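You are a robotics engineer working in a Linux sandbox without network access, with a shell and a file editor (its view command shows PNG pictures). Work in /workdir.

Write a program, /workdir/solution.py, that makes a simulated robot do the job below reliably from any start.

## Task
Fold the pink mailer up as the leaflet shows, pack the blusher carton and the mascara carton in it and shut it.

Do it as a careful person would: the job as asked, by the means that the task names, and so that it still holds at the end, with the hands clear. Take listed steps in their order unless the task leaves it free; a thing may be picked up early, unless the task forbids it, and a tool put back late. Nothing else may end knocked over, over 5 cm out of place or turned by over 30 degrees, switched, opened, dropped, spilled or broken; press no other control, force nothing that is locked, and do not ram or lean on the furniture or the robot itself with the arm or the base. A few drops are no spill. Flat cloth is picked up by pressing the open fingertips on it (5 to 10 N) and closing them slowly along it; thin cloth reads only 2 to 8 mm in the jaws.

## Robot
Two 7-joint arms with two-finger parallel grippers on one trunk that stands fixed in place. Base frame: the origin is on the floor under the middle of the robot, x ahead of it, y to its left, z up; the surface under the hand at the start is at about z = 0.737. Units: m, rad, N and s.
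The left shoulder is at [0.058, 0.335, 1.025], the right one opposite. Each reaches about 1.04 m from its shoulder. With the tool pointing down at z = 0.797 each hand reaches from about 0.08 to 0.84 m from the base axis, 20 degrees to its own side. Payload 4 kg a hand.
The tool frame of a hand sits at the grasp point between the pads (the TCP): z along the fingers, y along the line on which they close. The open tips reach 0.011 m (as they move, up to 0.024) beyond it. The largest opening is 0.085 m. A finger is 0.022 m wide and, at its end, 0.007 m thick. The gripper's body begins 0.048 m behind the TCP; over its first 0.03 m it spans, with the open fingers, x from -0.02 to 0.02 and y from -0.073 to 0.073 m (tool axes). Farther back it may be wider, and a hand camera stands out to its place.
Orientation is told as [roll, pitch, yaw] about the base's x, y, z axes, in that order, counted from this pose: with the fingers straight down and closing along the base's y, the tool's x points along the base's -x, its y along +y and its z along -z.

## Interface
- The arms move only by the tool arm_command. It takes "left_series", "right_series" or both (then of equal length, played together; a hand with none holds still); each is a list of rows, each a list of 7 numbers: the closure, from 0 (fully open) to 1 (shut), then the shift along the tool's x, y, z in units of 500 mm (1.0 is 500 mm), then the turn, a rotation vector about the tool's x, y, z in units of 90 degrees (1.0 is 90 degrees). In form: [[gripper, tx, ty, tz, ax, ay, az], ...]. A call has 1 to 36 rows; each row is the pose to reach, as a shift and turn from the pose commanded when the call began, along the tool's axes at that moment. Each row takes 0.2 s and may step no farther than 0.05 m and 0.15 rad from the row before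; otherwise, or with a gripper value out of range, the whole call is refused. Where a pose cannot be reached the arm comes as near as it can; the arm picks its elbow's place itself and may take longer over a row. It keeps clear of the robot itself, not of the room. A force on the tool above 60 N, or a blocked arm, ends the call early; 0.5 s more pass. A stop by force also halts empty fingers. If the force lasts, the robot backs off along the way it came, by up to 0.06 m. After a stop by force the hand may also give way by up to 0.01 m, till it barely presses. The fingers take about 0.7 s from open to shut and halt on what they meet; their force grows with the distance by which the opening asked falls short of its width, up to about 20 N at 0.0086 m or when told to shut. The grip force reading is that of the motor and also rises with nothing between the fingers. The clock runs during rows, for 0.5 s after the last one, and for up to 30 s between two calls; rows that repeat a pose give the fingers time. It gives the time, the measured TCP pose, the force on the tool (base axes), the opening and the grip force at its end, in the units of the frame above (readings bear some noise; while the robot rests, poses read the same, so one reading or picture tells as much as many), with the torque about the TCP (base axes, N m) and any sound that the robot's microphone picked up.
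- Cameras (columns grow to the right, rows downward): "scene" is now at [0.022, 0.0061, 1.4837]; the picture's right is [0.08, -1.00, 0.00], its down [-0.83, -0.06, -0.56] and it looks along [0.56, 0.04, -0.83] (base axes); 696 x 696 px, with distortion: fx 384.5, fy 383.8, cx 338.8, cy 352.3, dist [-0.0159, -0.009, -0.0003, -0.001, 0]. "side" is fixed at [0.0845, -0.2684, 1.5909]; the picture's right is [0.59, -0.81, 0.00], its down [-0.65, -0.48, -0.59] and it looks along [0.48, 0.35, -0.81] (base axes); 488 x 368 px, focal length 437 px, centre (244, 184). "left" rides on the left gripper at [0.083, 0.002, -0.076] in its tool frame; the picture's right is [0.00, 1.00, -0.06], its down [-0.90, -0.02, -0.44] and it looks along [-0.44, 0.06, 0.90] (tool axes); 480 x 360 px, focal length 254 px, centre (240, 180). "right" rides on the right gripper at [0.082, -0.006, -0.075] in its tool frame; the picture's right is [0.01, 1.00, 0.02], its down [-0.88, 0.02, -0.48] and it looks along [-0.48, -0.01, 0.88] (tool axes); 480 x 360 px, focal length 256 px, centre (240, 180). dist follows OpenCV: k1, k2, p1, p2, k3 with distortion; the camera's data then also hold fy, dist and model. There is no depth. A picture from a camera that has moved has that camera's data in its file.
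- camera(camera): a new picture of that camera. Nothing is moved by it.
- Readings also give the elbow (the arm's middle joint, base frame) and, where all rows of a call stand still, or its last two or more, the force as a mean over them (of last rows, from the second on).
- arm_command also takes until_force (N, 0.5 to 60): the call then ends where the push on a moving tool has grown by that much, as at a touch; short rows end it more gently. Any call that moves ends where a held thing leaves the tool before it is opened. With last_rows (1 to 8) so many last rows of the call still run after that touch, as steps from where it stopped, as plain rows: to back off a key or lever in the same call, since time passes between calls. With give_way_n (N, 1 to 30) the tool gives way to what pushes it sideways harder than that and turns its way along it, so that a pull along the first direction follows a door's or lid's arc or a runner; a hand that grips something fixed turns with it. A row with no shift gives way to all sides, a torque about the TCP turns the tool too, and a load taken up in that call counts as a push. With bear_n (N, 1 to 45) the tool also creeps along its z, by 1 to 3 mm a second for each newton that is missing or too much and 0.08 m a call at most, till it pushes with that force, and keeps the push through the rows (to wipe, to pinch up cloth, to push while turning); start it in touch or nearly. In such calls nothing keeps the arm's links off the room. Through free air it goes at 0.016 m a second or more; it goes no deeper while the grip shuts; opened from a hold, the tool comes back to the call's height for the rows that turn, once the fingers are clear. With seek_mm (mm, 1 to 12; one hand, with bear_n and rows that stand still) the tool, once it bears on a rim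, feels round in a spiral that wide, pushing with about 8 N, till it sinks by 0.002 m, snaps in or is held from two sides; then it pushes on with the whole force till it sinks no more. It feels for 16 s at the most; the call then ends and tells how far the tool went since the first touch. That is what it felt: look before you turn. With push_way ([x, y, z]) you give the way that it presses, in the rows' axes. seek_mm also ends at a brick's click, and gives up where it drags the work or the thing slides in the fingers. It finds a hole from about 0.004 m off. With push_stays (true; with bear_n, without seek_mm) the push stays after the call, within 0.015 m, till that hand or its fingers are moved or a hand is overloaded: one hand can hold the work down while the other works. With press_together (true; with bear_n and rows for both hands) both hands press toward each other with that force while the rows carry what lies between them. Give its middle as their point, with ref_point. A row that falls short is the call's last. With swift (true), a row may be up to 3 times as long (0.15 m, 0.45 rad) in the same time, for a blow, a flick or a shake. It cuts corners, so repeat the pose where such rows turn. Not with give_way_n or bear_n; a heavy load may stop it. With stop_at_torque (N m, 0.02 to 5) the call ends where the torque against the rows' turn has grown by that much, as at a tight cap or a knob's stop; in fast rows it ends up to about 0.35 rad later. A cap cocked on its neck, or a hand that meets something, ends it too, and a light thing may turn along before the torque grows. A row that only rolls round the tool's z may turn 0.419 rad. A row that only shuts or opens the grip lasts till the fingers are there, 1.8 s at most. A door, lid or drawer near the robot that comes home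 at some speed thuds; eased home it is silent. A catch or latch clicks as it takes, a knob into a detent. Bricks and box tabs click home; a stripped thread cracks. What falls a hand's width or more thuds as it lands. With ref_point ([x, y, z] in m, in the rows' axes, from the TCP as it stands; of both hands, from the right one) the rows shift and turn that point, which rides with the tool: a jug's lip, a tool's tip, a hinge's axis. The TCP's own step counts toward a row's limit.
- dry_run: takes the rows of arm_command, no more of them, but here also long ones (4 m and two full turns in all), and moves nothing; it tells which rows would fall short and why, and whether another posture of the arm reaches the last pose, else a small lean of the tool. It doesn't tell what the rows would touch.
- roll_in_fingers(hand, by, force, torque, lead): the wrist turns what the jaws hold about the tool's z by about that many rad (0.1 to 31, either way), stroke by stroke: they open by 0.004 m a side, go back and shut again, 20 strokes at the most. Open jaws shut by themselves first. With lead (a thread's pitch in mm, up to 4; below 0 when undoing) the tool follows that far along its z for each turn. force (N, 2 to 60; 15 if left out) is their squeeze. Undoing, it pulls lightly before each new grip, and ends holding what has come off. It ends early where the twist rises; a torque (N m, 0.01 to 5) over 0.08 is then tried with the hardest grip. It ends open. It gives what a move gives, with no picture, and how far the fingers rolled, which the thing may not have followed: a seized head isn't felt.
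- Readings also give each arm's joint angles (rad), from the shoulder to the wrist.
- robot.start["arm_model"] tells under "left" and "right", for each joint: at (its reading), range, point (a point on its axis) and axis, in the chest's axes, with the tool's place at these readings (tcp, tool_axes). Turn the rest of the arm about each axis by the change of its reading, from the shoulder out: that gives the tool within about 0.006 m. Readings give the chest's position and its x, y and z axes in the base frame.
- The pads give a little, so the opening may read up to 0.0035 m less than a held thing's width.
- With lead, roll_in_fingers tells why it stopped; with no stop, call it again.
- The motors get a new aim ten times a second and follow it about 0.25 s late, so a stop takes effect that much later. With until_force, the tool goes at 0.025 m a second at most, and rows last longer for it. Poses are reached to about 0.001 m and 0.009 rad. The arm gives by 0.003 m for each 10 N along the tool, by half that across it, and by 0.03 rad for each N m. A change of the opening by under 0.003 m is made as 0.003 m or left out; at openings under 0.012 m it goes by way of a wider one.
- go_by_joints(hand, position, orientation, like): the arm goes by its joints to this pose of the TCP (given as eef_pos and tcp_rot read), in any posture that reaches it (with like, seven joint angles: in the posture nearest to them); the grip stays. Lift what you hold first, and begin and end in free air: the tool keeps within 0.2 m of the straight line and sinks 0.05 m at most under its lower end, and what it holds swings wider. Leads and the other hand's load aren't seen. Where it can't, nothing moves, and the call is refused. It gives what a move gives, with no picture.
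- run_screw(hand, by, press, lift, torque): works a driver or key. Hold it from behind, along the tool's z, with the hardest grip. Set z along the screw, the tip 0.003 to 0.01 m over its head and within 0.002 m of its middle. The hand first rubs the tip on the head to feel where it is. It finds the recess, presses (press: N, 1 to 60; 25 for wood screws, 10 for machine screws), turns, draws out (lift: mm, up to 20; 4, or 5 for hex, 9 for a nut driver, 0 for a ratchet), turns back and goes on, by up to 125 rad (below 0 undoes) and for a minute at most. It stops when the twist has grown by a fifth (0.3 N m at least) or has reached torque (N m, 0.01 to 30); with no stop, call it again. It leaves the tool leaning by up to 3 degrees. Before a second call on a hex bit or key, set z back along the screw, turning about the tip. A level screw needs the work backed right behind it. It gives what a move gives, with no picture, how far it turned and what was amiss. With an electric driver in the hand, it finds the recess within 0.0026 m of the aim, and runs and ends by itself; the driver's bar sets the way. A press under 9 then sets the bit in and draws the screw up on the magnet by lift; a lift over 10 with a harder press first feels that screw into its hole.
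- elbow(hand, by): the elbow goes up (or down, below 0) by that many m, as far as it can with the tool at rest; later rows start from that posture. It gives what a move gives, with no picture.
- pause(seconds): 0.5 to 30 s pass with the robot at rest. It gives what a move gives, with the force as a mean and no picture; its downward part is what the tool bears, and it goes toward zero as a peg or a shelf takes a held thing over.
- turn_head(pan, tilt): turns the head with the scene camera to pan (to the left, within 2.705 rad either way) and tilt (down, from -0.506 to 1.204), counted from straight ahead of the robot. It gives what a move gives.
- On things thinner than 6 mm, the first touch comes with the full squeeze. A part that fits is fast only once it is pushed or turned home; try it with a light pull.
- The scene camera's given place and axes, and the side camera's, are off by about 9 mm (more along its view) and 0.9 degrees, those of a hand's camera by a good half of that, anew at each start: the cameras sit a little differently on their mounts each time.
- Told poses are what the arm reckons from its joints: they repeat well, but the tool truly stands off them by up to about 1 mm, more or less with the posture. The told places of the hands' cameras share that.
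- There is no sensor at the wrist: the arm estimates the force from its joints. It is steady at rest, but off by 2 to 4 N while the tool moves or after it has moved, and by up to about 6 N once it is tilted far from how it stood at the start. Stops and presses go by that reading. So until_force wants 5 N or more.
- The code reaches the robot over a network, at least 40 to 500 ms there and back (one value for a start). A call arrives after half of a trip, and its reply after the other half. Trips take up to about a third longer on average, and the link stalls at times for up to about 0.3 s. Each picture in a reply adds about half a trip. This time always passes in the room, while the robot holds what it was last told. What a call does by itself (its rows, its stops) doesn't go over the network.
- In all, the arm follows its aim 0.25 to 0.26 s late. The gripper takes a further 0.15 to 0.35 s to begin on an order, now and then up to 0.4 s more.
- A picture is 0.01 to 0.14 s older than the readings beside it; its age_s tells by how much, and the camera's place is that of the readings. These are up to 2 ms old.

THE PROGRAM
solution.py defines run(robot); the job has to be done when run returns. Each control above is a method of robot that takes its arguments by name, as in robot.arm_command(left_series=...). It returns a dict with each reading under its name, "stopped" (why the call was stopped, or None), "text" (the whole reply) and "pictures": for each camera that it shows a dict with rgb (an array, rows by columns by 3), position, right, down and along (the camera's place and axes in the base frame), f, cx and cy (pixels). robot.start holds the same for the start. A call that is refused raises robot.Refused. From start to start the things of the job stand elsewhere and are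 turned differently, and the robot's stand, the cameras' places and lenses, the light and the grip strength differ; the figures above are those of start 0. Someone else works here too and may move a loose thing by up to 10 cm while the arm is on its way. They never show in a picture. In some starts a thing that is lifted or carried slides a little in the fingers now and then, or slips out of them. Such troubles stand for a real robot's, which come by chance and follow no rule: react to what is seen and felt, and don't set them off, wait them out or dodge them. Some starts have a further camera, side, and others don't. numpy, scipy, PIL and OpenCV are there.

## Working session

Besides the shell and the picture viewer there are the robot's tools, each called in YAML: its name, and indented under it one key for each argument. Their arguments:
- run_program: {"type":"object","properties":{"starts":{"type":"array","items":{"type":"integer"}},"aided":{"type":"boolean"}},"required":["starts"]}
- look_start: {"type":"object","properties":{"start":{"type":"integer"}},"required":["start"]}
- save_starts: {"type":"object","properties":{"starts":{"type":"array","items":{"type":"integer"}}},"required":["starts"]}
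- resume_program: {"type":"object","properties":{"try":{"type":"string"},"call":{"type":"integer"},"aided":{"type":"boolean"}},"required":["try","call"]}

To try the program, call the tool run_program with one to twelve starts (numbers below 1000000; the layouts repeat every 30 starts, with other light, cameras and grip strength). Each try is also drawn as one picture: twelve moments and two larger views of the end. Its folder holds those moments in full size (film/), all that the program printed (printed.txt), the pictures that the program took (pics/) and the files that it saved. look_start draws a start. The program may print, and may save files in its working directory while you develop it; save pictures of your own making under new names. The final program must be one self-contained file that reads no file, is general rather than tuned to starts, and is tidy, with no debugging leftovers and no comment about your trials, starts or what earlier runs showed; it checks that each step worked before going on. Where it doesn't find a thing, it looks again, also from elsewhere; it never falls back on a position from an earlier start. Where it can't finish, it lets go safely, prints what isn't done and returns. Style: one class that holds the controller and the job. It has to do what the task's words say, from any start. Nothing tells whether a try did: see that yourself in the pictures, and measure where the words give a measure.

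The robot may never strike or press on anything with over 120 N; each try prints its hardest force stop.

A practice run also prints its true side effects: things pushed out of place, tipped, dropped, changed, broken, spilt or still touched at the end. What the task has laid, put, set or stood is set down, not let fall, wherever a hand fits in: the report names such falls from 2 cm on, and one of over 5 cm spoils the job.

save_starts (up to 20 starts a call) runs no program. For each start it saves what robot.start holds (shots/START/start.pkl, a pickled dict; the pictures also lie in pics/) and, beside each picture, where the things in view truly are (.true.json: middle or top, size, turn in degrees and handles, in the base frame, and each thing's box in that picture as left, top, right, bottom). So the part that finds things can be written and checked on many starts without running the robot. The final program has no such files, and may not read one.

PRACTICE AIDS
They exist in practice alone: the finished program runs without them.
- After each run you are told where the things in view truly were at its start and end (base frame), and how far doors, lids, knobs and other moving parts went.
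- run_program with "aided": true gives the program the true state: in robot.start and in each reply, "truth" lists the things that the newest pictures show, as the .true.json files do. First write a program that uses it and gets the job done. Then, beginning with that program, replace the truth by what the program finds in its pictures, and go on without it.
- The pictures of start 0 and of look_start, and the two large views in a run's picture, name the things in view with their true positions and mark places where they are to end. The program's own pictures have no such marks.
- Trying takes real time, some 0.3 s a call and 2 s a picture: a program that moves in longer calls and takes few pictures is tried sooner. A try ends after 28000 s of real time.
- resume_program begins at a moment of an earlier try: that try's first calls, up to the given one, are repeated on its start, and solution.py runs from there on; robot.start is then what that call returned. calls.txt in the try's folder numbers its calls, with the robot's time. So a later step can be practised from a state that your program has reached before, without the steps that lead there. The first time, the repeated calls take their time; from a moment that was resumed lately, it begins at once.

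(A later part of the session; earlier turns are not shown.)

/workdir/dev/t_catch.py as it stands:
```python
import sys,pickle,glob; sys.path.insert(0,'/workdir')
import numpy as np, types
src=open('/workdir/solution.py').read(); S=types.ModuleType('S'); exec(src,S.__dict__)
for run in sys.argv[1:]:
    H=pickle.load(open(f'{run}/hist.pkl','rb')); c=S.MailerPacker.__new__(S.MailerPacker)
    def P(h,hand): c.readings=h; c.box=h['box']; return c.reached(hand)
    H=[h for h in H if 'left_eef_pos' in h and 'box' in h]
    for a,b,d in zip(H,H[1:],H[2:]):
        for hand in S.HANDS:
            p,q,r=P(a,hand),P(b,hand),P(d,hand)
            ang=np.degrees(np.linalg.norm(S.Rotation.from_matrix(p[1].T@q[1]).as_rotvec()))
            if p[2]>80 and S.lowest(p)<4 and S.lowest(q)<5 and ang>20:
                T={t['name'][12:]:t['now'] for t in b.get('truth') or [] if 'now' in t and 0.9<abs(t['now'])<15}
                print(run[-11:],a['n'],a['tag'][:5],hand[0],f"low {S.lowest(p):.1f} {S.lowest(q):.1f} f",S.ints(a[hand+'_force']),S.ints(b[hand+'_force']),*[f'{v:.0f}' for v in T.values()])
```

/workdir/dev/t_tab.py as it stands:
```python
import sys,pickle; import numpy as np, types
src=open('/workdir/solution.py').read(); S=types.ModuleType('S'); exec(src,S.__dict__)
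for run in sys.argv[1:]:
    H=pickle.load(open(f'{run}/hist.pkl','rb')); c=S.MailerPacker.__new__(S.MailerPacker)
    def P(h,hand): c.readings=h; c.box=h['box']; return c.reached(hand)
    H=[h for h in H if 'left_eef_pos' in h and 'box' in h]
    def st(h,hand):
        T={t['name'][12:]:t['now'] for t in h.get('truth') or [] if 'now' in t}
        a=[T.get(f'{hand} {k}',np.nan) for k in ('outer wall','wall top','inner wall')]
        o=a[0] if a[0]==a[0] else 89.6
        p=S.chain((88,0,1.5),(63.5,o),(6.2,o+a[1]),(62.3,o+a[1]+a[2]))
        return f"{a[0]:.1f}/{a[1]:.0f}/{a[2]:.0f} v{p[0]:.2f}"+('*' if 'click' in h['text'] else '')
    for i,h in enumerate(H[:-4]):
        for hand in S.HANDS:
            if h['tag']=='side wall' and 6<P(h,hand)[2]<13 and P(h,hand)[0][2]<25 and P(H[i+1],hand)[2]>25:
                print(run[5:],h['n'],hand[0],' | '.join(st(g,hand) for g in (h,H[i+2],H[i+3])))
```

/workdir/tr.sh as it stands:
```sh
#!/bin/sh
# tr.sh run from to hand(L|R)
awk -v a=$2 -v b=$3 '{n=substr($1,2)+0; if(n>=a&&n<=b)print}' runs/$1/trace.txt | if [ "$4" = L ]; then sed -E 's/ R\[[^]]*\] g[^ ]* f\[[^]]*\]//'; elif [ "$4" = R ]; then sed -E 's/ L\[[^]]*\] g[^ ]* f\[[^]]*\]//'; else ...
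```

run_program:
  starts: [46,14,8,60,65,77,72,67]
  aided: true

```text
start 46: the program ran to its end; ended at 724 s after 354 calls; force stops 0; side effects: none; picture: runs/046_start46/film.png
truly, at the start (base frame, m): pink mailer middle [0.38, 0.098, 0.735], turned -59.0 degrees; blusher carton middle [0.58, -0.208, 0.743], turned -86.0 degrees; pink mailer inside top [0.383, 0.1, 0.737], turned -59.0 degrees; mascara carton middle [0.554, 0.386, 0.743], turned -63.0 degrees; pink mailer right inner wall middle [0.478, -0.064, 0.735], turned to -0.0 degrees (shut 90.0, open 0.0); pink mailer right wall top middle [0.46, -0.035, 0.735], turned to -0.0 degrees (shut 90.0, open 0.0); pink mailer left lid wing middle [0.468, 0.268, 0.735], turned to 0.0 degrees (shut 90.0, open 0.0); pink mailer right outer wall middle [0.442, -0.005, 0.735], turned to -0.0 degrees (shut 90.0, open 0.0); pink mailer right back ear middle [0.505, 0.048, 0.735], turned to 0.0 degrees (shut 90.0, open 0.0); pink mailer tuck flap middle [0.587, 0.223, 0.735], turned to -0.0 degrees (shut 90.0, open 0.0); pink mailer right front ear middle [0.366, -0.037, 0.735], turned to -0.0 degrees (shut 90.0, open 0.0); pink mailer left back ear middle [0.394, 0.232, 0.735], turned to 0.0 degrees (shut 90.0, open 0.0); pink mailer lid middle [0.52, 0.183, 0.735], turned to -0.0 degrees (shut 90.0, open 0.0); pink mailer right lid wing middle [0.572, 0.097, 0.735], turned to 0.0 degrees (shut 90.0, open 0.0); pink mailer back wall middle [0.451, 0.141, 0.735], turned to -0.0 degrees (shut 90.0, open 0.0); pink mailer left inner wall middle [0.282, 0.259, 0.735], turned to -0.0 degrees (shut 90.0, open 0.0)
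truly, at the end (base frame, m): pink mailer middle [0.406, 0.056, 0.735], turned -92.0 degrees; blusher carton middle [0.397, 0.056, 0.746], turned -91.0 degrees; pink mailer inside top [0.41, 0.056, 0.737], turned -92.0 degrees; mascara carton middle [0.441, 0.056, 0.746], turned -91.0 degrees; pink mailer left wall top middle [0.408, 0.142, 0.798], turned to 92.4 degrees (shut 90.0, open 0.0); pink mailer right wall top middle [0.403, -0.029, 0.798], turned to 94.1 degrees (shut 90.0, open 0.0); pink mailer left outer wall middle [0.408, 0.145, 0.767], turned to 89.6 degrees (shut 90.0, open 0.0); pink mailer left lid wing middle [0.41, 0.132, 0.773], turned to 92.7 degrees (shut 90.0, open 0.0); pink mailer left inner wall middle [0.408, 0.138, 0.767], turned to 87.0 degrees (shut 90.0, open 0.0); pink mailer left back ear middle [0.437, 0.141, 0.765], turned to 89.5 degrees (shut 90.0, open 0.0); pink mailer left front ear middle [0.379, 0.142, 0.766], turned to 89.4 degrees (shut 90.0, open 0.0); pink mailer right outer wall middle [0.403, -0.032, 0.767], turned to 89.6 degrees (shut 90.0, open 0.0); pink mailer right lid wing middle [0.405, -0.02, 0.773], turned to 91.5 degrees (shut 90.0, open 0.0); pink mailer right inner wall middle [0.404, -0.025, 0.767], turned to 85.2 degrees (shut 90.0, open 0.0); pink mailer right back ear middle [0.432, -0.029, 0.765], turned to 89.5 degrees (shut 90.0, open 0.0); pink mailer right front ear middle [0.374, -0.028, 0.766], turned to 89.4 degrees (shut 90.0, open 0.0)
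truly, parts that move: pink mailer right inner wall turns from 90 (shut) to 0 (open) degrees: -0 at the start, -0 to 107.5 on the way, 85.2 at the end; pink mailer right wall top turns from 90 (shut) to 0 (open) degrees: -0 at the start, -0 to 98.7 on the way, 94.1 at the end; pink mailer left lid wing turns from 90 (shut) to 0 (open) degrees: 0 at the start, -0.7 to 160.1 on the way, 92.7 at the end; pink mailer right outer wall turns from 90 (shut) to 0 (open) degrees: -0 at the start, -0 to 90.4 on the way, 89.6 at the end; pink mailer right back ear turns from 90 (shut) to 0 (open) degrees: 0 at the start, -46.3 to 147.4 on the way, 89.5 at the end; pink mailer tuck flap turns from 90 (shut) to 0 (open) degrees: -0 at the start, -0 to 111.1 on the way, 88.1 at the end; pink mailer right front ear turns from 90 (shut) to 0 (open) degrees: -0 at the start, -26.1 to 153 on the way, 89.4 at the end; pink mailer left back ear turns from 90 (shut) to 0 (open) degrees: 0 at the start, -46.3 to 150.1 on the way, 89.5 at the end
Setback: the mascara is no longer where it was seen.
The mailer is folded, packed and shut.

start 14: the program ran to its end; ended at 673 s after 329 calls; force stops 0; side effects: none; picture: runs/046_start14/film.png
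truly, at the start (base frame, m): pink mailer middle [0.435, -0.013, 0.745], turned -71.0 degrees; blusher carton middle [0.586, -0.261, 0.752], turned -117.0 degrees; pink mailer inside top [0.438, -0.012, 0.747], turned -71.0 degrees; mascara carton middle [0.591, 0.28, 0.753], turned -67.0 degrees; pink mailer left back ear middle [0.477, 0.115, 0.745], turned to 0.0 degrees (shut 90.0, open 0.0); pink mailer left lid wing middle [0.557, 0.135, 0.745], turned to 0.0 degrees (shut 90.0, open 0.0); pink mailer left inner wall middle [0.373, 0.165, 0.745], turned to -0.0 degrees (shut 90.0, open 0.0); pink mailer left wall top middle [0.384, 0.133, 0.745], turned to -0.0 degrees (shut 90.0, open 0.0); pink mailer right inner wall middle [0.496, -0.192, 0.745], turned to -0.0 degrees (shut 90.0, open 0.0); pink mailer right wall top middle [0.485, -0.16, 0.745], turned to -0.0 degrees (shut 90.0, open 0.0); pink mailer left outer wall middle [0.395, 0.1, 0.745], turned to -0.0 degrees (shut 90.0, open 0.0); pink mailer right outer wall middle [0.474, -0.127, 0.745], turned to -0.0 degrees (shut 90.0, open 0.0); pink mailer right front ear middle [0.392, -0.141, 0.745], turned to -0.0 degrees (shut 90.0, open 0.0); pink mailer right back ear middle [0.547, -0.088, 0.745], turned to 0.0 degrees (shut 90.0, open 0.0); pink mailer lid middle [0.59, 0.04, 0.745], turned to -0.0 degrees (shut 90.0, open 0.0); pink mailer back wall middle [0.513, 0.014, 0.745], turned to -0.0 degrees (shut 90.0, open 0.0)
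truly, at the end (base frame, m): pink mailer middle [0.467, -0.001, 0.745], turned -89.0 degrees; blusher carton middle [0.458, -0.001, 0.755], turned -89.0 degrees; pink mailer inside top [0.471, -0.001, 0.747], turned -89.0 degrees; mascara carton middle [0.502, -0.002, 0.756], turned -89.0 degrees; pink mailer right wall top middle [0.468, -0.086, 0.808], turned to 94.2 degrees (shut 90.0, open 0.0); pink mailer left wall top middle [0.465, 0.084, 0.808], turned to 93.3 degrees (shut 90.0, open 0.0); pink mailer right outer wall middle [0.468, -0.09, 0.777], turned to 89.6 degrees (shut 90.0, open 0.0); pink mailer left outer wall middle [0.465, 0.087, 0.777], turned to 89.6 degrees (shut 90.0, open 0.0); pink mailer left lid wing middle [0.467, 0.076, 0.783], turned to 89.1 degrees (shut 90.0, open 0.0); pink mailer right lid wing middle [0.469, -0.077, 0.783], turned to 93.3 degrees (shut 90.0, open 0.0); pink mailer right inner wall middle [0.468, -0.082, 0.777], turned to 85.1 degrees (shut 90.0, open 0.0); pink mailer left inner wall middle [0.465, 0.08, 0.777], turned to 86.1 degrees (shut 90.0, open 0.0); pink mailer right back ear middle [0.496, -0.086, 0.775], turned to 89.5 degrees (shut 90.0, open 0.0); pink mailer left back ear middle [0.493, 0.084, 0.775], turned to 89.5 degrees (shut 90.0, open 0.0); pink mailer left front ear middle [0.436, 0.083, 0.775], turned to 89.4 degrees (shut 90.0, open 0.0); pink mailer right front ear middle [0.439, -0.087, 0.775], turned to 89.4 degrees (shut 90.0, open 0.0)
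truly, parts that move: pink mailer left back ear turns from 90 (shut) to 0 (open) degrees: 0 at the start, -46.9 to 148.6 on the way, 89.5 at the end; pink mailer left lid wing turns from 90 (shut) to 0 (open) degrees: 0 at the start, -1.7 to 154.1 on the way, 89.1 at the end; pink mailer left inner wall turns from 90 (shut) to 0 (open) degrees: -0 at the start, -0 to 110.3 on the way, 86.1 at the end; pink mailer left wall top turns from 90 (shut) to 0 (open) degrees: -0 at the start, -0 to 98.3 on the way, 93.3 at the end; pink mailer right inner wall turns from 90 (shut) to 0 (open) degrees: -0 at the start, -0 to 110.5 on the way, 85.1 at the end; pink mailer right wall top turns from 90 (shut) to 0 (open) degrees: -0 at the start, -0 to 98.7 on the way, 94.2 at the end; pink mailer left outer wall turns from 90 (shut) to 0 (open) degrees: -0 at the start, -0 to 90.4 on the way, 89.6 at the end; pink mailer right outer wall turns from 90 (shut) to 0 (open) degrees: -0 at the start, -0 to 90.5 on the way, 89.6 at the end
The mailer is folded, packed and shut.

start 8: the program ran to its end; ended at 648 s after 328 calls; force stops 0; side effects: none; picture: runs/046_start8/film.png
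truly, at the start (base frame, m): pink mailer middle [0.331, -0.046, 0.737], turned -87.0 degrees; blusher carton middle [0.517, -0.373, 0.744], turned -76.0 degrees; pink mailer inside top [0.335, -0.046, 0.739], turned -87.0 degrees; mascara carton middle [0.483, 0.328, 0.745], turned 33.0 degrees; pink mailer right lid wing middle [0.5, -0.138, 0.737], turned to 0.0 degrees (shut 90.0, open 0.0); pink mailer right back ear middle [0.418, -0.15, 0.737], turned to 0.0 degrees (shut 90.0, open 0.0); pink mailer right inner wall middle [0.34, -0.235, 0.737], turned to -0.0 degrees (shut 90.0, open 0.0); pink mailer right wall top middle [0.339, -0.201, 0.737], turned to -0.0 degrees (shut 90.0, open 0.0); pink mailer right outer wall middle [0.337, -0.166, 0.737], turned to -0.0 degrees (shut 90.0, open 0.0); pink mailer left back ear middle [0.407, 0.065, 0.737], turned to 0.0 degrees (shut 90.0, open 0.0); pink mailer left lid wing middle [0.49, 0.062, 0.737], turned to 0.0 degrees (shut 90.0, open 0.0); pink mailer lid middle [0.495, -0.038, 0.737], turned to -0.0 degrees (shut 90.0, open 0.0); pink mailer back wall middle [0.414, -0.042, 0.737], turned to -0.0 degrees (shut 90.0, open 0.0); pink mailer left wall top middle [0.324, 0.108, 0.737], turned to -0.0 degrees (shut 90.0, open 0.0); pink mailer left inner wall middle [0.322, 0.142, 0.737], turned to -0.0 degrees (shut 90.0, open 0.0); pink mailer left outer wall middle [0.325, 0.074, 0.737], turned to -0.0 degrees (shut 90.0, open 0.0)
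truly, at the end (base frame, m): pink mailer middle [0.412, -0.028, 0.737], turned -93.0 degrees; blusher carton middle [0.401, -0.027, 0.747], turned 87.0 degrees; pink mailer inside top [0.416, -0.028, 0.739], turned -93.0 degrees; mascara carton middle [0.449, -0.03, 0.748], turned 87.0 degrees; pink mailer right wall top middle [0.408, -0.113, 0.8], turned to 94.0 degrees (shut 90.0, open 0.0); pink mailer left wall top middle [0.416, 0.057, 0.8], turned to 94.0 degrees (shut 90.0, open 0.0); pink mailer right outer wall middle [0.408, -0.116, 0.769], turned to 89.6 degrees (shut 90.0, open 0.0); pink mailer right lid wing middle [0.41, -0.104, 0.775], turned to 92.3 degrees (shut 90.0, open 0.0); pink mailer right inner wall middle [0.408, -0.109, 0.769], turned to 85.3 degrees (shut 90.0, open 0.0); pink mailer right front ear middle [0.379, -0.112, 0.767], turned to 89.4 degrees (shut 90.0, open 0.0); pink mailer right back ear middle [0.436, -0.114, 0.767], turned to 89.5 degrees (shut 90.0, open 0.0); pink mailer left outer wall middle [0.417, 0.06, 0.769], turned to 89.6 degrees (shut 90.0, open 0.0); pink mailer left lid wing middle [0.417, 0.049, 0.775], turned to 89.8 degrees (shut 90.0, open 0.0); pink mailer left inner wall middle [0.416, 0.053, 0.769], turned to 85.3 degrees (shut 90.0, open 0.0); pink mailer left back ear middle [0.445, 0.056, 0.767], turned to 89.5 degrees (shut 90.0, open 0.0); pink mailer left front ear middle [0.387, 0.058, 0.767], turned to 89.4 degrees (shut 90.0, open 0.0)
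truly, parts that move: pink mailer right lid wing turns from 90 (shut) to 0 (open) degrees: 0 at the start, -3.1 to 159.5 on the way, 92.3 at the end; pink mailer right back ear turns from 90 (shut) to 0 (open) degrees: 0 at the start, -57.2 to 147 on the way, 89.5 at the end; pink mailer right inner wall turns from 90 (shut) to 0 (open) degrees: -0 at the start, -0.1 to 109.8 on the way, 85.3 at the end; pink mailer right wall top turns from 90 (shut) to 0 (open) degrees: -0 at the start, -0 to 98.9 on the way, 94 at the end; pink mailer right outer wall turns from 90 (shut) to 0 (open) degrees: -0 at the start, -0 to 90.5 on the way, 89.6 at the end; pink mailer left back ear turns from 90 (shut) to 0 (open) degrees: 0 at the start, -57.2 to 147.6 on the way, 89.5 at the end; pink mailer left lid wing turns from 90 (shut) to 0 (open) degrees: 0 at the start, 0 to 155.7 on the way, 89.8 at the end; pink mailer lid turns from 90 (shut) to 0 (open) degrees: -0 at the start, -64.3 to 91.5 on the way, 91.5 at the end
The mailer is folded, packed and shut.

start 60: the program ran to its end; ended at 738 s after 336 calls; force stops 0; side effects: none; picture: runs/046_start60/film.png
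truly, at the start (base frame, m): pink mailer middle [0.434, -0.045, 0.738], turned -75.0 degrees; blusher carton middle [0.553, -0.295, 0.746], turned -145.0 degrees; pink mailer inside top [0.437, -0.044, 0.74], turned -75.0 degrees; mascara carton middle [0.562, 0.304, 0.746], turned -109.0 degrees; pink mailer right inner wall middle [0.481, -0.228, 0.738], turned to -0.0 degrees (shut 90.0, open 0.0); pink mailer right wall top middle [0.473, -0.195, 0.738], turned to -0.0 degrees (shut 90.0, open 0.0); pink mailer right outer wall middle [0.464, -0.162, 0.738], turned to -0.0 degrees (shut 90.0, open 0.0); pink mailer right back ear middle [0.54, -0.129, 0.738], turned to 0.0 degrees (shut 90.0, open 0.0); pink mailer right front ear middle [0.382, -0.17, 0.738], turned to -0.0 degrees (shut 90.0, open 0.0); pink mailer left inner wall middle [0.386, 0.137, 0.738], turned to -0.0 degrees (shut 90.0, open 0.0); pink mailer left wall top middle [0.394, 0.104, 0.738], turned to -0.0 degrees (shut 90.0, open 0.0); pink mailer right lid wing middle [0.618, -0.101, 0.738], turned to 0.0 degrees (shut 90.0, open 0.0); pink mailer left outer wall middle [0.403, 0.071, 0.738], turned to -0.0 degrees (shut 90.0, open 0.0); pink mailer left back ear middle [0.485, 0.079, 0.738], turned to 0.0 degrees (shut 90.0, open 0.0); pink mailer back wall middle [0.514, -0.024, 0.738], turned to -0.0 degrees (shut 90.0, open 0.0); pink mailer front wall middle [0.354, -0.066, 0.738], turned to 0.0 degrees (shut 90.0, open 0.0)
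truly, at the end (base frame, m): pink mailer middle [0.467, -0.024, 0.738], turned -92.0 degrees; blusher carton middle [0.456, -0.022, 0.749], turned -92.0 degrees; pink mailer inside top [0.471, -0.024, 0.74], turned -92.0 degrees; mascara carton middle [0.502, -0.026, 0.749], turned -92.0 degrees; pink mailer right wall top middle [0.464, -0.109, 0.801], turned to 94.0 degrees (shut 90.0, open 0.0); pink mailer left wall top middle [0.471, 0.061, 0.801], turned to 94.2 degrees (shut 90.0, open 0.0); pink mailer right outer wall middle [0.464, -0.112, 0.77], turned to 89.6 degrees (shut 90.0, open 0.0); pink mailer left outer wall middle [0.471, 0.065, 0.77], turned to 89.6 degrees (shut 90.0, open 0.0); pink mailer right lid wing middle [0.466, -0.1, 0.776], turned to 91.0 degrees (shut 90.0, open 0.0); pink mailer right inner wall middle [0.464, -0.105, 0.77], turned to 85.3 degrees (shut 90.0, open 0.0); pink mailer left lid wing middle [0.472, 0.052, 0.776], turned to 93.4 degrees (shut 90.0, open 0.0); pink mailer right front ear middle [0.435, -0.108, 0.769], turned to 89.4 degrees (shut 90.0, open 0.0); pink mailer right back ear middle [0.492, -0.11, 0.768], turned to 89.5 degrees (shut 90.0, open 0.0); pink mailer left inner wall middle [0.471, 0.058, 0.77], turned to 85.1 degrees (shut 90.0, open 0.0); pink mailer left front ear middle [0.442, 0.063, 0.769], turned to 89.4 degrees (shut 90.0, open 0.0); pink mailer left back ear middle [0.499, 0.06, 0.768], turned to 89.5 degrees (shut 90.0, open 0.0)
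truly, parts that move: pink mailer right inner wall turns from 90 (shut) to 0 (open) degrees: -0 at the start, -0 to 109 on the way, 85.3 at the end; pink mailer right wall top turns from 90 (shut) to 0 (open) degrees: -0 at the start, -0 to 98.5 on the way, 94 at the end; pink mailer right outer wall turns from 90 (shut) to 0 (open) degrees: -0 at the start, -0 to 90.4 on the way, 89.6 at the end; pink mailer right back ear turns from 90 (shut) to 0 (open) degrees: 0 at the start, -52.2 to 149.9 on the way, 89.5 at the end; pink mailer right front ear turns from 90 (shut) to 0 (open) degrees: -0 at the start, -43.3 to 151.6 on the way, 89.4 at the end; pink mailer left inner wall turns from 90 (shut) to 0 (open) degrees: -0 at the start, -0 to 109.2 on the way, 85.1 at the end; pink mailer left wall top turns from 90 (shut) to 0 (open) degrees: -0 at the start, -0 to 98.9 on the way, 94.2 at the end; pink mailer right lid wing turns from 90 (shut) to 0 (open) degrees: 0 at the start, -1.7 to 157.7 on the way, 91 at the end
The mailer is folded, packed and shut.

start 65: the program ran to its end; ended at 980 s after 518 calls; force stops 0; side effects: none; picture: runs/046_start65/film.png
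truly, at the start (base frame, m): pink mailer middle [0.404, 0.111, 0.737], turned -102.0 degrees; blusher carton middle [0.53, -0.31, 0.744], turned -110.0 degrees; pink mailer inside top [0.408, 0.11, 0.738], turned -102.0 degrees; mascara carton middle [0.551, 0.268, 0.744], turned -149.0 degrees; pink mailer right inner wall middle [0.364, -0.074, 0.737], turned to -0.0 degrees (shut 90.0, open 0.0); pink mailer left wall top middle [0.436, 0.262, 0.737], turned to -0.0 degrees (shut 90.0, open 0.0); pink mailer left inner wall middle [0.443, 0.296, 0.737], turned to -0.0 degrees (shut 90.0, open 0.0); pink mailer right wall top middle [0.371, -0.04, 0.737], turned to -0.0 degrees (shut 90.0, open 0.0); pink mailer left outer wall middle [0.429, 0.228, 0.737], turned to -0.0 degrees (shut 90.0, open 0.0); pink mailer right back ear middle [0.461, -0.011, 0.737], turned to 0.0 degrees (shut 90.0, open 0.0); pink mailer left back ear middle [0.506, 0.199, 0.737], turned to 0.0 degrees (shut 90.0, open 0.0); pink mailer right outer wall middle [0.379, -0.006, 0.737], turned to -0.0 degrees (shut 90.0, open 0.0); pink mailer right lid wing middle [0.544, -0.021, 0.737], turned to 0.0 degrees (shut 90.0, open 0.0); pink mailer left front ear middle [0.346, 0.233, 0.737], turned to -0.0 degrees (shut 90.0, open 0.0); pink mailer left lid wing middle [0.585, 0.175, 0.737], turned to 0.0 degrees (shut 90.0, open 0.0); pink mailer right front ear middle [0.302, 0.023, 0.737], turned to -0.0 degrees (shut 90.0, open 0.0)
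truly, at the end (base frame, m): pink mailer middle [0.434, 0.044, 0.737], turned -88.0 degrees; blusher carton middle [0.422, 0.044, 0.747], turned -88.0 degrees; pink mailer inside top [0.438, 0.044, 0.738], turned -88.0 degrees; mascara carton middle [0.469, 0.045, 0.747], turned -88.0 degrees; pink mailer right wall top middle [0.437, -0.041, 0.8], turned to 94.0 degrees (shut 90.0, open 0.0); pink mailer left wall top middle [0.431, 0.129, 0.8], turned to 90.7 degrees (shut 90.0, open 0.0); pink mailer right outer wall middle [0.437, -0.044, 0.769], turned to 89.6 degrees (shut 90.0, open 0.0); pink mailer left outer wall middle [0.431, 0.133, 0.769], turned to 89.6 degrees (shut 90.0, open 0.0); pink mailer right lid wing middle [0.438, -0.032, 0.774], turned to 92.9 degrees (shut 90.0, open 0.0); pink mailer left lid wing middle [0.433, 0.121, 0.774], turned to 90.0 degrees (shut 90.0, open 0.0); pink mailer right inner wall middle [0.437, -0.037, 0.769], turned to 85.4 degrees (shut 90.0, open 0.0); pink mailer left inner wall middle [0.431, 0.125, 0.769], turned to 88.7 degrees (shut 90.0, open 0.0); pink mailer right back ear middle [0.465, -0.04, 0.766], turned to 89.5 degrees (shut 90.0, open 0.0); pink mailer right front ear middle [0.408, -0.042, 0.767], turned to 89.4 degrees (shut 90.0, open 0.0); pink mailer left front ear middle [0.402, 0.128, 0.767], turned to 89.4 degrees (shut 90.0, open 0.0); pink mailer left back ear middle [0.46, 0.13, 0.766], turned to 89.5 degrees (shut 90.0, open 0.0)
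truly, parts that move: pink mailer right inner wall turns from 90 (shut) to 0 (open) degrees: -0 at the start, -0 to 117.8 on the way, 85.4 at the end; pink mailer left wall top turns from 90 (shut) to 0 (open) degrees: -0 at the start, -0 to 98.5 on the way, 90.7 at the end; pink mailer left inner wall turns from 90 (shut) to 0 (open) degrees: -0 at the start, -0 to 117.6 on the way, 88.7 at the end; pink mailer right wall top turns from 90 (shut) to 0 (open) degrees: -0 at the start, -0.5 to 98.4 on the way, 94 at the end; pink mailer left outer wall turns from 90 (shut) to 0 (open) degrees: -0 at the start, -0 to 90.4 on the way, 89.6 at the end; pink mailer right back ear turns from 90 (shut) to 0 (open) degrees: 0 at the start, -50.7 to 150.9 on the way, 89.5 at the end; pink mailer left back ear turns from 90 (shut) to 0 (open) degrees: 0 at the start, -50.7 to 147.4 on the way, 89.5 at the end; pink mailer right outer wall turns from 90 (shut) to 0 (open) degrees: -0 at the start, -0.3 to 90.5 on the way, 89.6 at the end
Setback: the fold did not take.
The mailer is folded, packed and shut.

start 77: the program ran to its end; ended at 693 s after 339 calls; force stops 0; side effects: none; picture: runs/046_start77/film.png
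truly, at the start (base frame, m): pink mailer middle [0.433, 0.064, 0.732], turned -87.0 degrees; blusher carton middle [0.57, -0.278, 0.738], turned -91.0 degrees; pink mailer inside top [0.437, 0.064, 0.733], turned -87.0 degrees; mascara carton middle [0.579, 0.262, 0.739], turned -28.0 degrees; pink mailer right inner wall middle [0.443, -0.124, 0.732], turned to -0.0 degrees (shut 90.0, open 0.0); pink mailer left inner wall middle [0.424, 0.253, 0.732], turned to -0.0 degrees (shut 90.0, open 0.0); pink mailer right wall top middle [0.441, -0.091, 0.732], turned to -0.0 degrees (shut 90.0, open 0.0); pink mailer left back ear middle [0.509, 0.176, 0.732], turned to 0.0 degrees (shut 90.0, open 0.0); pink mailer left wall top middle [0.426, 0.219, 0.732], turned to -0.0 degrees (shut 90.0, open 0.0); pink mailer left lid wing middle [0.592, 0.172, 0.732], turned to 0.0 degrees (shut 90.0, open 0.0); pink mailer right outer wall middle [0.44, -0.056, 0.732], turned to -0.0 degrees (shut 90.0, open 0.0); pink mailer left outer wall middle [0.427, 0.184, 0.732], turned to -0.0 degrees (shut 90.0, open 0.0); pink mailer right back ear middle [0.52, -0.039, 0.732], turned to 0.0 degrees (shut 90.0, open 0.0); pink mailer right lid wing middle [0.603, -0.027, 0.732], turned to 0.0 degrees (shut 90.0, open 0.0); pink mailer right front ear middle [0.358, -0.048, 0.732], turned to -0.0 degrees (shut 90.0, open 0.0); pink mailer left front ear middle [0.346, 0.167, 0.732], turned to -0.0 degrees (shut 90.0, open 0.0)
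truly, at the end (base frame, m): pink mailer middle [0.463, 0.055, 0.732], turned -90.0 degrees; blusher carton middle [0.456, 0.055, 0.741], turned -90.0 degrees; pink mailer inside top [0.467, 0.055, 0.733], turned -90.0 degrees; mascara carton middle [0.498, 0.056, 0.742], turned -90.0 degrees; pink mailer left wall top middle [0.463, 0.141, 0.794], turned to 93.1 degrees (shut 90.0, open 0.0); pink mailer right wall top middle [0.464, -0.03, 0.794], turned to 94.2 degrees (shut 90.0, open 0.0); pink mailer left outer wall middle [0.463, 0.144, 0.763], turned to 89.6 degrees (shut 90.0, open 0.0); pink mailer left lid wing middle [0.464, 0.132, 0.769], turned to 92.0 degrees (shut 90.0, open 0.0); pink mailer left inner wall middle [0.463, 0.137, 0.764], turned to 86.3 degrees (shut 90.0, open 0.0); pink mailer left front ear middle [0.434, 0.14, 0.762], turned to 89.4 degrees (shut 90.0, open 0.0); pink mailer left back ear middle [0.491, 0.141, 0.761], turned to 89.5 degrees (shut 90.0, open 0.0); pink mailer right outer wall middle [0.464, -0.033, 0.763], turned to 89.6 degrees (shut 90.0, open 0.0); pink mailer right lid wing middle [0.465, -0.021, 0.769], turned to 91.7 degrees (shut 90.0, open 0.0); pink mailer right inner wall middle [0.464, -0.026, 0.763], turned to 85.1 degrees (shut 90.0, open 0.0); pink mailer right back ear middle [0.492, -0.03, 0.761], turned to 89.5 degrees (shut 90.0, open 0.0); pink mailer right front ear middle [0.434, -0.03, 0.762], turned to 89.4 degrees (shut 90.0, open 0.0)
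truly, parts that move: pink mailer right inner wall turns from 90 (shut) to 0 (open) degrees: -0 at the start, -0 to 109.2 on the way, 85.1 at the end; pink mailer left inner wall turns from 90 (shut) to 0 (open) degrees: -0 at the start, -0 to 109.4 on the way, 86.3 at the end; pink mailer right wall top turns from 90 (shut) to 0 (open) degrees: -0 at the start, -0 to 98.8 on the way, 94.2 at the end; pink mailer left back ear turns from 90 (shut) to 0 (open) degrees: 0 at the start, -51 to 147.7 on the way, 89.5 at the end; pink mailer left wall top turns from 90 (shut) to 0 (open) degrees: -0 at the start, -0 to 97.8 on the way, 93.1 at the end; pink mailer left lid wing turns from 90 (shut) to 0 (open) degrees: 0 at the start, -0.8 to 158.7 on the way, 92 at the end; pink mailer right outer wall turns from 90 (shut) to 0 (open) degrees: -0 at the start, -0 to 90.5 on the way, 89.6 at the end; pink mailer left outer wall turns from 90 (shut) to 0 (open) degrees: -0 at the start, -0 to 90.4 on the way, 89.6 at the end
The mailer is folded, packed and shut.

start 72: the program ran to its end; ended at 655 s after 334 calls; force stops 0; side effects: none; picture: runs/046_start72/film.png
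truly, at the start (base frame, m): pink mailer middle [0.462, 0.017, 0.737], turned -70.0 degrees; blusher carton middle [0.612, -0.263, 0.745], turned -97.0 degrees; pink mailer inside top [0.466, 0.019, 0.739], turned -70.0 degrees; mascara carton middle [0.551, 0.308, 0.745], turned 167.0 degrees; pink mailer right inner wall middle [0.526, -0.161, 0.737], turned to -0.0 degrees (shut 90.0, open 0.0); pink mailer right wall top middle [0.514, -0.129, 0.737], turned to -0.0 degrees (shut 90.0, open 0.0); pink mailer right outer wall middle [0.503, -0.096, 0.737], turned to -0.0 degrees (shut 90.0, open 0.0); pink mailer right front ear middle [0.422, -0.111, 0.737], turned to -0.0 degrees (shut 90.0, open 0.0); pink mailer right back ear middle [0.575, -0.057, 0.737], turned to 0.0 degrees (shut 90.0, open 0.0); pink mailer left wall top middle [0.411, 0.163, 0.737], turned to -0.0 degrees (shut 90.0, open 0.0); pink mailer left outer wall middle [0.422, 0.13, 0.737], turned to -0.0 degrees (shut 90.0, open 0.0); pink mailer left inner wall middle [0.399, 0.195, 0.737], turned to -0.0 degrees (shut 90.0, open 0.0); pink mailer right lid wing middle [0.651, -0.022, 0.737], turned to 0.0 degrees (shut 90.0, open 0.0); pink mailer front wall middle [0.385, -0.01, 0.737], turned to 0.0 degrees (shut 90.0, open 0.0); pink mailer left back ear middle [0.503, 0.146, 0.737], turned to 0.0 degrees (shut 90.0, open 0.0); pink mailer back wall middle [0.541, 0.045, 0.737], turned to -0.0 degrees (shut 90.0, open 0.0)
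truly, at the end (base frame, m): pink mailer middle [0.494, 0.048, 0.737], turned -87.0 degrees; blusher carton middle [0.487, 0.048, 0.748], turned -88.0 degrees; pink mailer inside top [0.498, 0.048, 0.739], turned -87.0 degrees; mascara carton middle [0.53, 0.049, 0.748], turned 93.0 degrees; pink mailer left wall top middle [0.491, 0.133, 0.8], turned to 93.0 degrees (shut 90.0, open 0.0); pink mailer right wall top middle [0.498, -0.037, 0.8], turned to 94.0 degrees (shut 90.0, open 0.0); pink mailer left outer wall middle [0.49, 0.137, 0.769], turned to 89.6 degrees (shut 90.0, open 0.0); pink mailer left lid wing middle [0.492, 0.124, 0.775], turned to 92.0 degrees (shut 90.0, open 0.0); pink mailer left inner wall middle [0.491, 0.129, 0.769], turned to 86.3 degrees (shut 90.0, open 0.0); pink mailer left front ear middle [0.461, 0.132, 0.768], turned to 89.4 degrees (shut 90.0, open 0.0); pink mailer left back ear middle [0.519, 0.134, 0.767], turned to 89.5 degrees (shut 90.0, open 0.0); pink mailer right outer wall middle [0.498, -0.04, 0.769], turned to 89.6 degrees (shut 90.0, open 0.0); pink mailer right lid wing middle [0.499, -0.028, 0.775], turned to 92.1 degrees (shut 90.0, open 0.0); pink mailer right inner wall middle [0.498, -0.033, 0.769], turned to 85.3 degrees (shut 90.0, open 0.0); pink mailer right back ear middle [0.526, -0.036, 0.767], turned to 89.5 degrees (shut 90.0, open 0.0); pink mailer right front ear middle [0.469, -0.038, 0.768], turned to 89.4 degrees (shut 90.0, open 0.0)
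truly, parts that move: pink mailer right inner wall turns from 90 (shut) to 0 (open) degrees: -0 at the start, -0 to 108.7 on the way, 85.3 at the end; pink mailer right wall top turns from 90 (shut) to 0 (open) degrees: -0 at the start, -0 to 99.3 on the way, 94 at the end; pink mailer right outer wall turns from 90 (shut) to 0 (open) degrees: -0 at the start, -0 to 90.5 on the way, 89.6 at the end; pink mailer right front ear turns from 90 (shut) to 0 (open) degrees: -0 at the start, -27.9 to 149.5 on the way, 89.4 at the end; pink mailer right back ear turns from 90 (shut) to 0 (open) degrees: 0 at the start, -48.3 to 149.7 on the way, 89.5 at the end; pink mailer left wall top turns from 90 (shut) to 0 (open) degrees: -0 at the start, -0 to 97.9 on the way, 93 at the end; pink mailer left outer wall turns from 90 (shut) to 0 (open) degrees: -0 at the start, -0 to 90.4 on the way, 89.6 at the end; pink mailer left inner wall turns from 90 (shut) to 0 (open) degrees: -0 at the start, -0 to 108.7 on the way, 86.3 at the end
The mailer is folded, packed and shut.

start 67: the program ran to its end; ended at 692 s after 328 calls; force stops 0; side effects: none; picture: runs/046_start67/film.png
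truly, at the start (base frame, m): pink mailer middle [0.413, 0.0, 0.733], turned -85.0 degrees; blusher carton middle [0.576, -0.409, 0.74], turned -77.0 degrees; pink mailer inside top [0.417, 0.0, 0.734], turned -85.0 degrees; mascara carton middle [0.556, 0.193, 0.74], turned 144.0 degrees; pink mailer right inner wall middle [0.429, -0.188, 0.733], turned to -0.0 degrees (shut 90.0, open 0.0); pink mailer left back ear middle [0.485, 0.114, 0.733], turned to 0.0 degrees (shut 90.0, open 0.0); pink mailer left lid wing middle [0.568, 0.114, 0.733], turned to 0.0 degrees (shut 90.0, open 0.0); pink mailer right wall top middle [0.426, -0.154, 0.733], turned to -0.0 degrees (shut 90.0, open 0.0); pink mailer right back ear middle [0.504, -0.1, 0.733], turned to 0.0 degrees (shut 90.0, open 0.0); pink mailer left wall top middle [0.399, 0.154, 0.733], turned to -0.0 degrees (shut 90.0, open 0.0); pink mailer left inner wall middle [0.396, 0.188, 0.733], turned to -0.0 degrees (shut 90.0, open 0.0); pink mailer left outer wall middle [0.402, 0.12, 0.733], turned to -0.0 degrees (shut 90.0, open 0.0); pink mailer right outer wall middle [0.423, -0.12, 0.733], turned to -0.0 degrees (shut 90.0, open 0.0); pink mailer right lid wing middle [0.585, -0.085, 0.733], turned to 0.0 degrees (shut 90.0, open 0.0); pink mailer back wall middle [0.496, 0.007, 0.733], turned to -0.0 degrees (shut 90.0, open 0.0); pink mailer lid middle [0.577, 0.014, 0.733], turned to -0.0 degrees (shut 90.0, open 0.0)
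truly, at the end (base frame, m): pink mailer middle [0.445, -0.028, 0.733], turned -92.0 degrees; blusher carton middle [0.436, -0.029, 0.743], turned 88.0 degrees; pink mailer inside top [0.449, -0.028, 0.734], turned -92.0 degrees; mascara carton middle [0.481, -0.03, 0.743], turned 88.0 degrees; pink mailer right wall top middle [0.442, -0.113, 0.796], turned to 94.0 degrees (shut 90.0, open 0.0); pink mailer left wall top middle [0.449, 0.057, 0.796], turned to 93.9 degrees (shut 90.0, open 0.0); pink mailer right outer wall middle [0.442, -0.117, 0.765], turned to 89.6 degrees (shut 90.0, open 0.0); pink mailer right lid wing middle [0.444, -0.104, 0.77], turned to 92.1 degrees (shut 90.0, open 0.0); pink mailer right inner wall middle [0.442, -0.109, 0.765], turned to 85.4 degrees (shut 90.0, open 0.0); pink mailer right front ear middle [0.413, -0.112, 0.763], turned to 89.4 degrees (shut 90.0, open 0.0); pink mailer right back ear middle [0.47, -0.114, 0.762], turned to 89.5 degrees (shut 90.0, open 0.0); pink mailer left outer wall middle [0.449, 0.06, 0.765], turned to 89.6 degrees (shut 90.0, open 0.0); pink mailer left lid wing middle [0.45, 0.048, 0.77], turned to 91.1 degrees (shut 90.0, open 0.0); pink mailer left inner wall middle [0.449, 0.053, 0.765], turned to 85.5 degrees (shut 90.0, open 0.0); pink mailer left back ear middle [0.477, 0.056, 0.762], turned to 89.5 degrees (shut 90.0, open 0.0); pink mailer left front ear middle [0.42, 0.058, 0.763], turned to 89.4 degrees (shut 90.0, open 0.0)
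truly, parts that move: pink mailer right inner wall turns from 90 (shut) to 0 (open) degrees: -0 at the start, -0 to 109.3 on the way, 85.4 at the end; pink mailer left back ear turns from 90 (shut) to 0 (open) degrees: 0 at the start, -52.8 to 148.9 on the way, 89.5 at the end; pink mailer left lid wing turns from 90 (shut) to 0 (open) degrees: 0 at the start, 0 to 157.4 on the way, 91.1 at the end; pink mailer right wall top turns from 90 (shut) to 0 (open) degrees: -0 at the start, -0 to 98.6 on the way, 94 at the end; pink mailer right back ear turns from 90 (shut) to 0 (open) degrees: 0 at the start, -52.8 to 146.7 on the way, 89.5 at the end; pink mailer left wall top turns from 90 (shut) to 0 (open) degrees: -0 at the start, -0 to 98.6 on the way, 93.9 at the end; pink mailer left inner wall turns from 90 (shut) to 0 (open) degrees: -0 at the start, -0 to 108.1 on the way, 85.5 at the end; pink mailer left outer wall turns from 90 (shut) to 0 (open) degrees: -0 at the start, -0 to 90.5 on the way, 89.6 at the end
The mailer is folded, packed and shut.
```

```bash
cd /workdir && cp -r src /tmp/src_046; head -24 runs/046_start65/log.txt | cut -c1-170; python dev/t_tab.py runs/046_start65 | cut -c1-250; python dev/t_catch.py runs/046_start* | awk '{printf "%s %s:", substr($1,5), $3; for(i=15;i<=NF;i++) printf " %s",$i; printf (NR%4?" | ":"\n")}'
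```

```text
survey [403 112 735 -12] -> [402 35]  |off [1 -1 0] dz0.5 q 0.99 0.99 0.98 0.98 0.99 0.99 0.99 [22 20]
#26 t36 mailer  |off [1 -1 0] moved [1 77 -12] q0.99 cf 0.99/0 0.99/0
#37 t52 back wall  |off [1 -1 -0] moved [1 76 -12] q0.99 cf 0.99/0
#47 t67 back wall  |off [1 -1 -0] moved [1 75 -12] q0.99 cf 0.99/0
#57 t82 back wall  |off [1 -1 -0] moved [1 74 -12] q0.99 cf 0.99/0
#78 t146 back wall B=87 LID=-29 lBE=-28 rBE=-28 |off [1 -1 0] moved [-1 1 1] q0.97 cf 0.99/0
#88 t161 front wall  |off [1 -1 0] moved [-29 75 -11] q0.99 cf 0.98/1
#98 t176 front wall  |off [1 -1 0] moved [-29 75 -11] q0.98 cf 0.99/1
#108 t191 front wall  |off [0 -1 0] moved [-29 74 -11] q0.98 cf 0.98/1
#126 t247 front wall F=91 lFE=-26 rFE=-26 |off [1 -1 0] moved [3 -1 1] q0.95 F~86 rFE~-21 cf 0.98/0
#136 t261 left ears B=84 |off [0 -1 0] moved [-26 71 -10] q0.92 F~86 cf 0.99/1
#146 t276 left ears  |off [-0 -1 0] moved [-26 69 -10] q0.93 cf 0.98/1
#156 t292 left ears  |off [-0 -1 0] moved [-26 69 -10] q0.93 cf 0.98/1
#175 t330 left ears F=84 B=78 lFE=86 lBE=85 |off [-0 -1 0] moved [0 0 -0] q0.93 cf 0.99/0
#185 t346 right ears B=75 |off [0 -1 -0] moved [-23 64 -11] q0.89 rFE~-5 cf 0.93/1
#195 t361 right ears  |off [1 -1 0] moved [-25 60 -10] q0.87 rFE~2 cf 0.92/1
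#205 t375 right ears lFE=80 rBE=-25 |off [1 -1 -0] moved [-24 56 -10] q0.90 rFE~2 cf 0.90/1
   ! 210 ['right hand out of reach, approached as far as the arm can: row 11 (row 11: joint 4 at its end (1 is at the sho']
   ! 211 ['right hand out of reach, approached as far as the arm can: row 2 (row 2: joint 4, 7 at its end (1 is at the sh']
   ! 212 ['right hand out of reach, approached as far as the arm can: row 1 (row 1: joint 4, 7 at its end (1 is at the sh']
   ! 213 ['right hand out of reach, approached as far as the arm can: row 1 (row 1: joint 4, 7 at its end (1 is at the sh']
#227 t417 right ears B=79 rFE=87 rBE=87 |off [0 -1 -0] moved [0 -0 0] q0.92 cf 0.86/0
#238 t433 side wall  |off [0 -1 1] moved [-24 54 -10] q0.91 cf 0.89/1
#249 t449 side wall B=75 |off [0 -1 1] moved [-25 52 -9] q0.92 cf 0.89/1
046_start65 300 l 90.3/62/117 v82.27 | 89.7/74/105 v81.07 | 90.0/94/86 v82.25*
046_start65 351 r 90.3/62/118 v82.17 | 89.8/70/108 v79.91 | 90.4/70/108 v79.76
046_start65 373 r 90.0/70/110 v82.28 | 89.7/75/104 v81.15 | 90.4/94/86 v82.24*
start14 back: -2 2 3 | start14 front: 7 | start14 side: 4 4 | start14 side: 3 3 2
start46 back: 2 3 | start46 front: 6 | start46 side: 4 4 1 | start46 side: 2 2 2
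start60 back: -2 2 2 | start60 front: 9 | start60 side: 5 4 | start60 side: 3 3 1
start65 back: -3 2 3 | start65 front: 9 | start65 side: 5 5 | start65 side: 3 4
start67 back: -3 2 3 | start67 front: 9 | start67 side: 5 4 | start67 side: 2 2 2
start72 back: -4 2 3 | start72 front: 9 | start72 side: 5 4 | start72 side: 3 3 2
start77 back: 2 3 | start77 front: 4 | start77 side: 4 4 | start77 side: 2 2 3
_start8 back: -3 2 3 | _start8 front: 8 | _start8 side: 4 4 | _start8 side: 2 2 2
```

```bash
cd /workdir && python dev/t_catch.py runs/046_start77 | grep front; n=$(python dev/t_catch.py runs/046_start77 | grep front | awk '{print $2}'); ./tr.sh 046_start77 $((n-2)) $((n+4)); python dev/t_tab.py runs/046_start* | cut -c1-100 | awk '{print $1,$3,$4,$NF}' | paste - - -; ./tr.sh 046_start65 346 356 R
```

```text
046_start77 62 front r low 0.2 -0.0 f [-8 -1 6] [-6 -1 2] 4
#60 L[27 33 4] g0.0/26 f[-0 1 23] R[-82 30 80] g85.0/0 f[-1 -2 1]  |off [1 -1 -0]
#61 L[27 33 4] g0.0/26 f[-0 2 23] R[-81 34 16] g85.0/0 f[-0 -2 -0]  |off [1 -1 -0]
#62 L[29 33 4] g0.0/26 f[1 1 22] R[-70 34 2] g85.0/1 f[-8 1 6]  |off [3 -1 -0]
#63 L[30 33 4] g0.0/26 f[2 0 22] R[-68 34 12] g85.0/0 f[-6 1 2] F=4 |off [4 -2 1]
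#64 L[33 33 4] g0.0/27 f[6 0 20] R[-31 24 60] g85.0/0 f[-7 -1 1] F=62 B=85 |off [8 -1 2]
#65 L[33 33 4] g0.0/26 f[6 -0 20] R[-29 17 48] g20.4/1 f[-6 0 3] F=98 |off [8 -2 2]
#66 L[32 32 4] g0.0/26 f[6 -1 20] R[2 24 33] g20.4/2 f[-5 1 16] F=141 lFE=-12 rFE=-12 |off [11 -4 5]
046_start14 l 90.0/70/110 v81.04*	046_start14 r 90.0/70/110 v81.16*	046_start46 l 89.8/76/105 v81.05
046_start46 r 89.8/81/99 v81.05	046_start60 l 89.9/72/109 v81.05*	046_start60 r 89.9/72/109 v81.16*
046_start65 l 90.3/62/117 v82.25*	046_start65 r 90.3/62/118 v79.76	046_start65 r 90.0/70/110 v82.24*
046_start67 l 89.9/72/108 v81.05	046_start67 r 89.9/71/109 v81.05*	046_start72 l 90.0/72/108 v81.05*
046_start72 r 89.9/72/108 v81.16*	046_start77 l 89.9/71/109 v81.16*	046_start77 r 89.9/71/109 v81.05*
046_start8 l 90.0/70/110 v81.05*	046_start8 r 90.0/70/110 v81.05*	
#346 R[0 71 61] g42.1/0 f[1 0 1] rFE=90 rO=90 rT=66 rI=17 |off [-0 0 -0]
#347 R[0 77 15] g28.4/0 f[0 0 1] rT=98 rI=61 |off [-0 0 -0]
#348 R[0 77 14] g28.4/0 f[1 1 1]  |off [-0 0 -0]
#349 R[1 81 15] g19.1/24 f[1 -2 2] rT=80 rI=89 |off [-0 -1 -0]
#350 R[1 84 14] g9.4/31 f[0 -0 3] rBE=90 rT=62 rI=118 |off [1 1 -0]
#351 R[1 84 14] g9.4/31 f[-2 2 16]  |off [1 1 -0]
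#352 R[0 85 8] g29.9/0 f[1 1 -1] rT=70 rI=108 |off [1 0 -0]
#353 R[-0 83 76] g0.0/25 f[0 0 0]  |off [-0 0 -0]
#354 R[-0 82 67] g0.0/21 f[-5 5 22]  |off [-0 0 -0]
#355 R[-0 82 67] g0.0/21 f[-5 6 28]  |off [-0 0 -0]
#356 R[-0 82 67] g0.0/21 f[-7 8 36]  |off [-0 0 -0]
```

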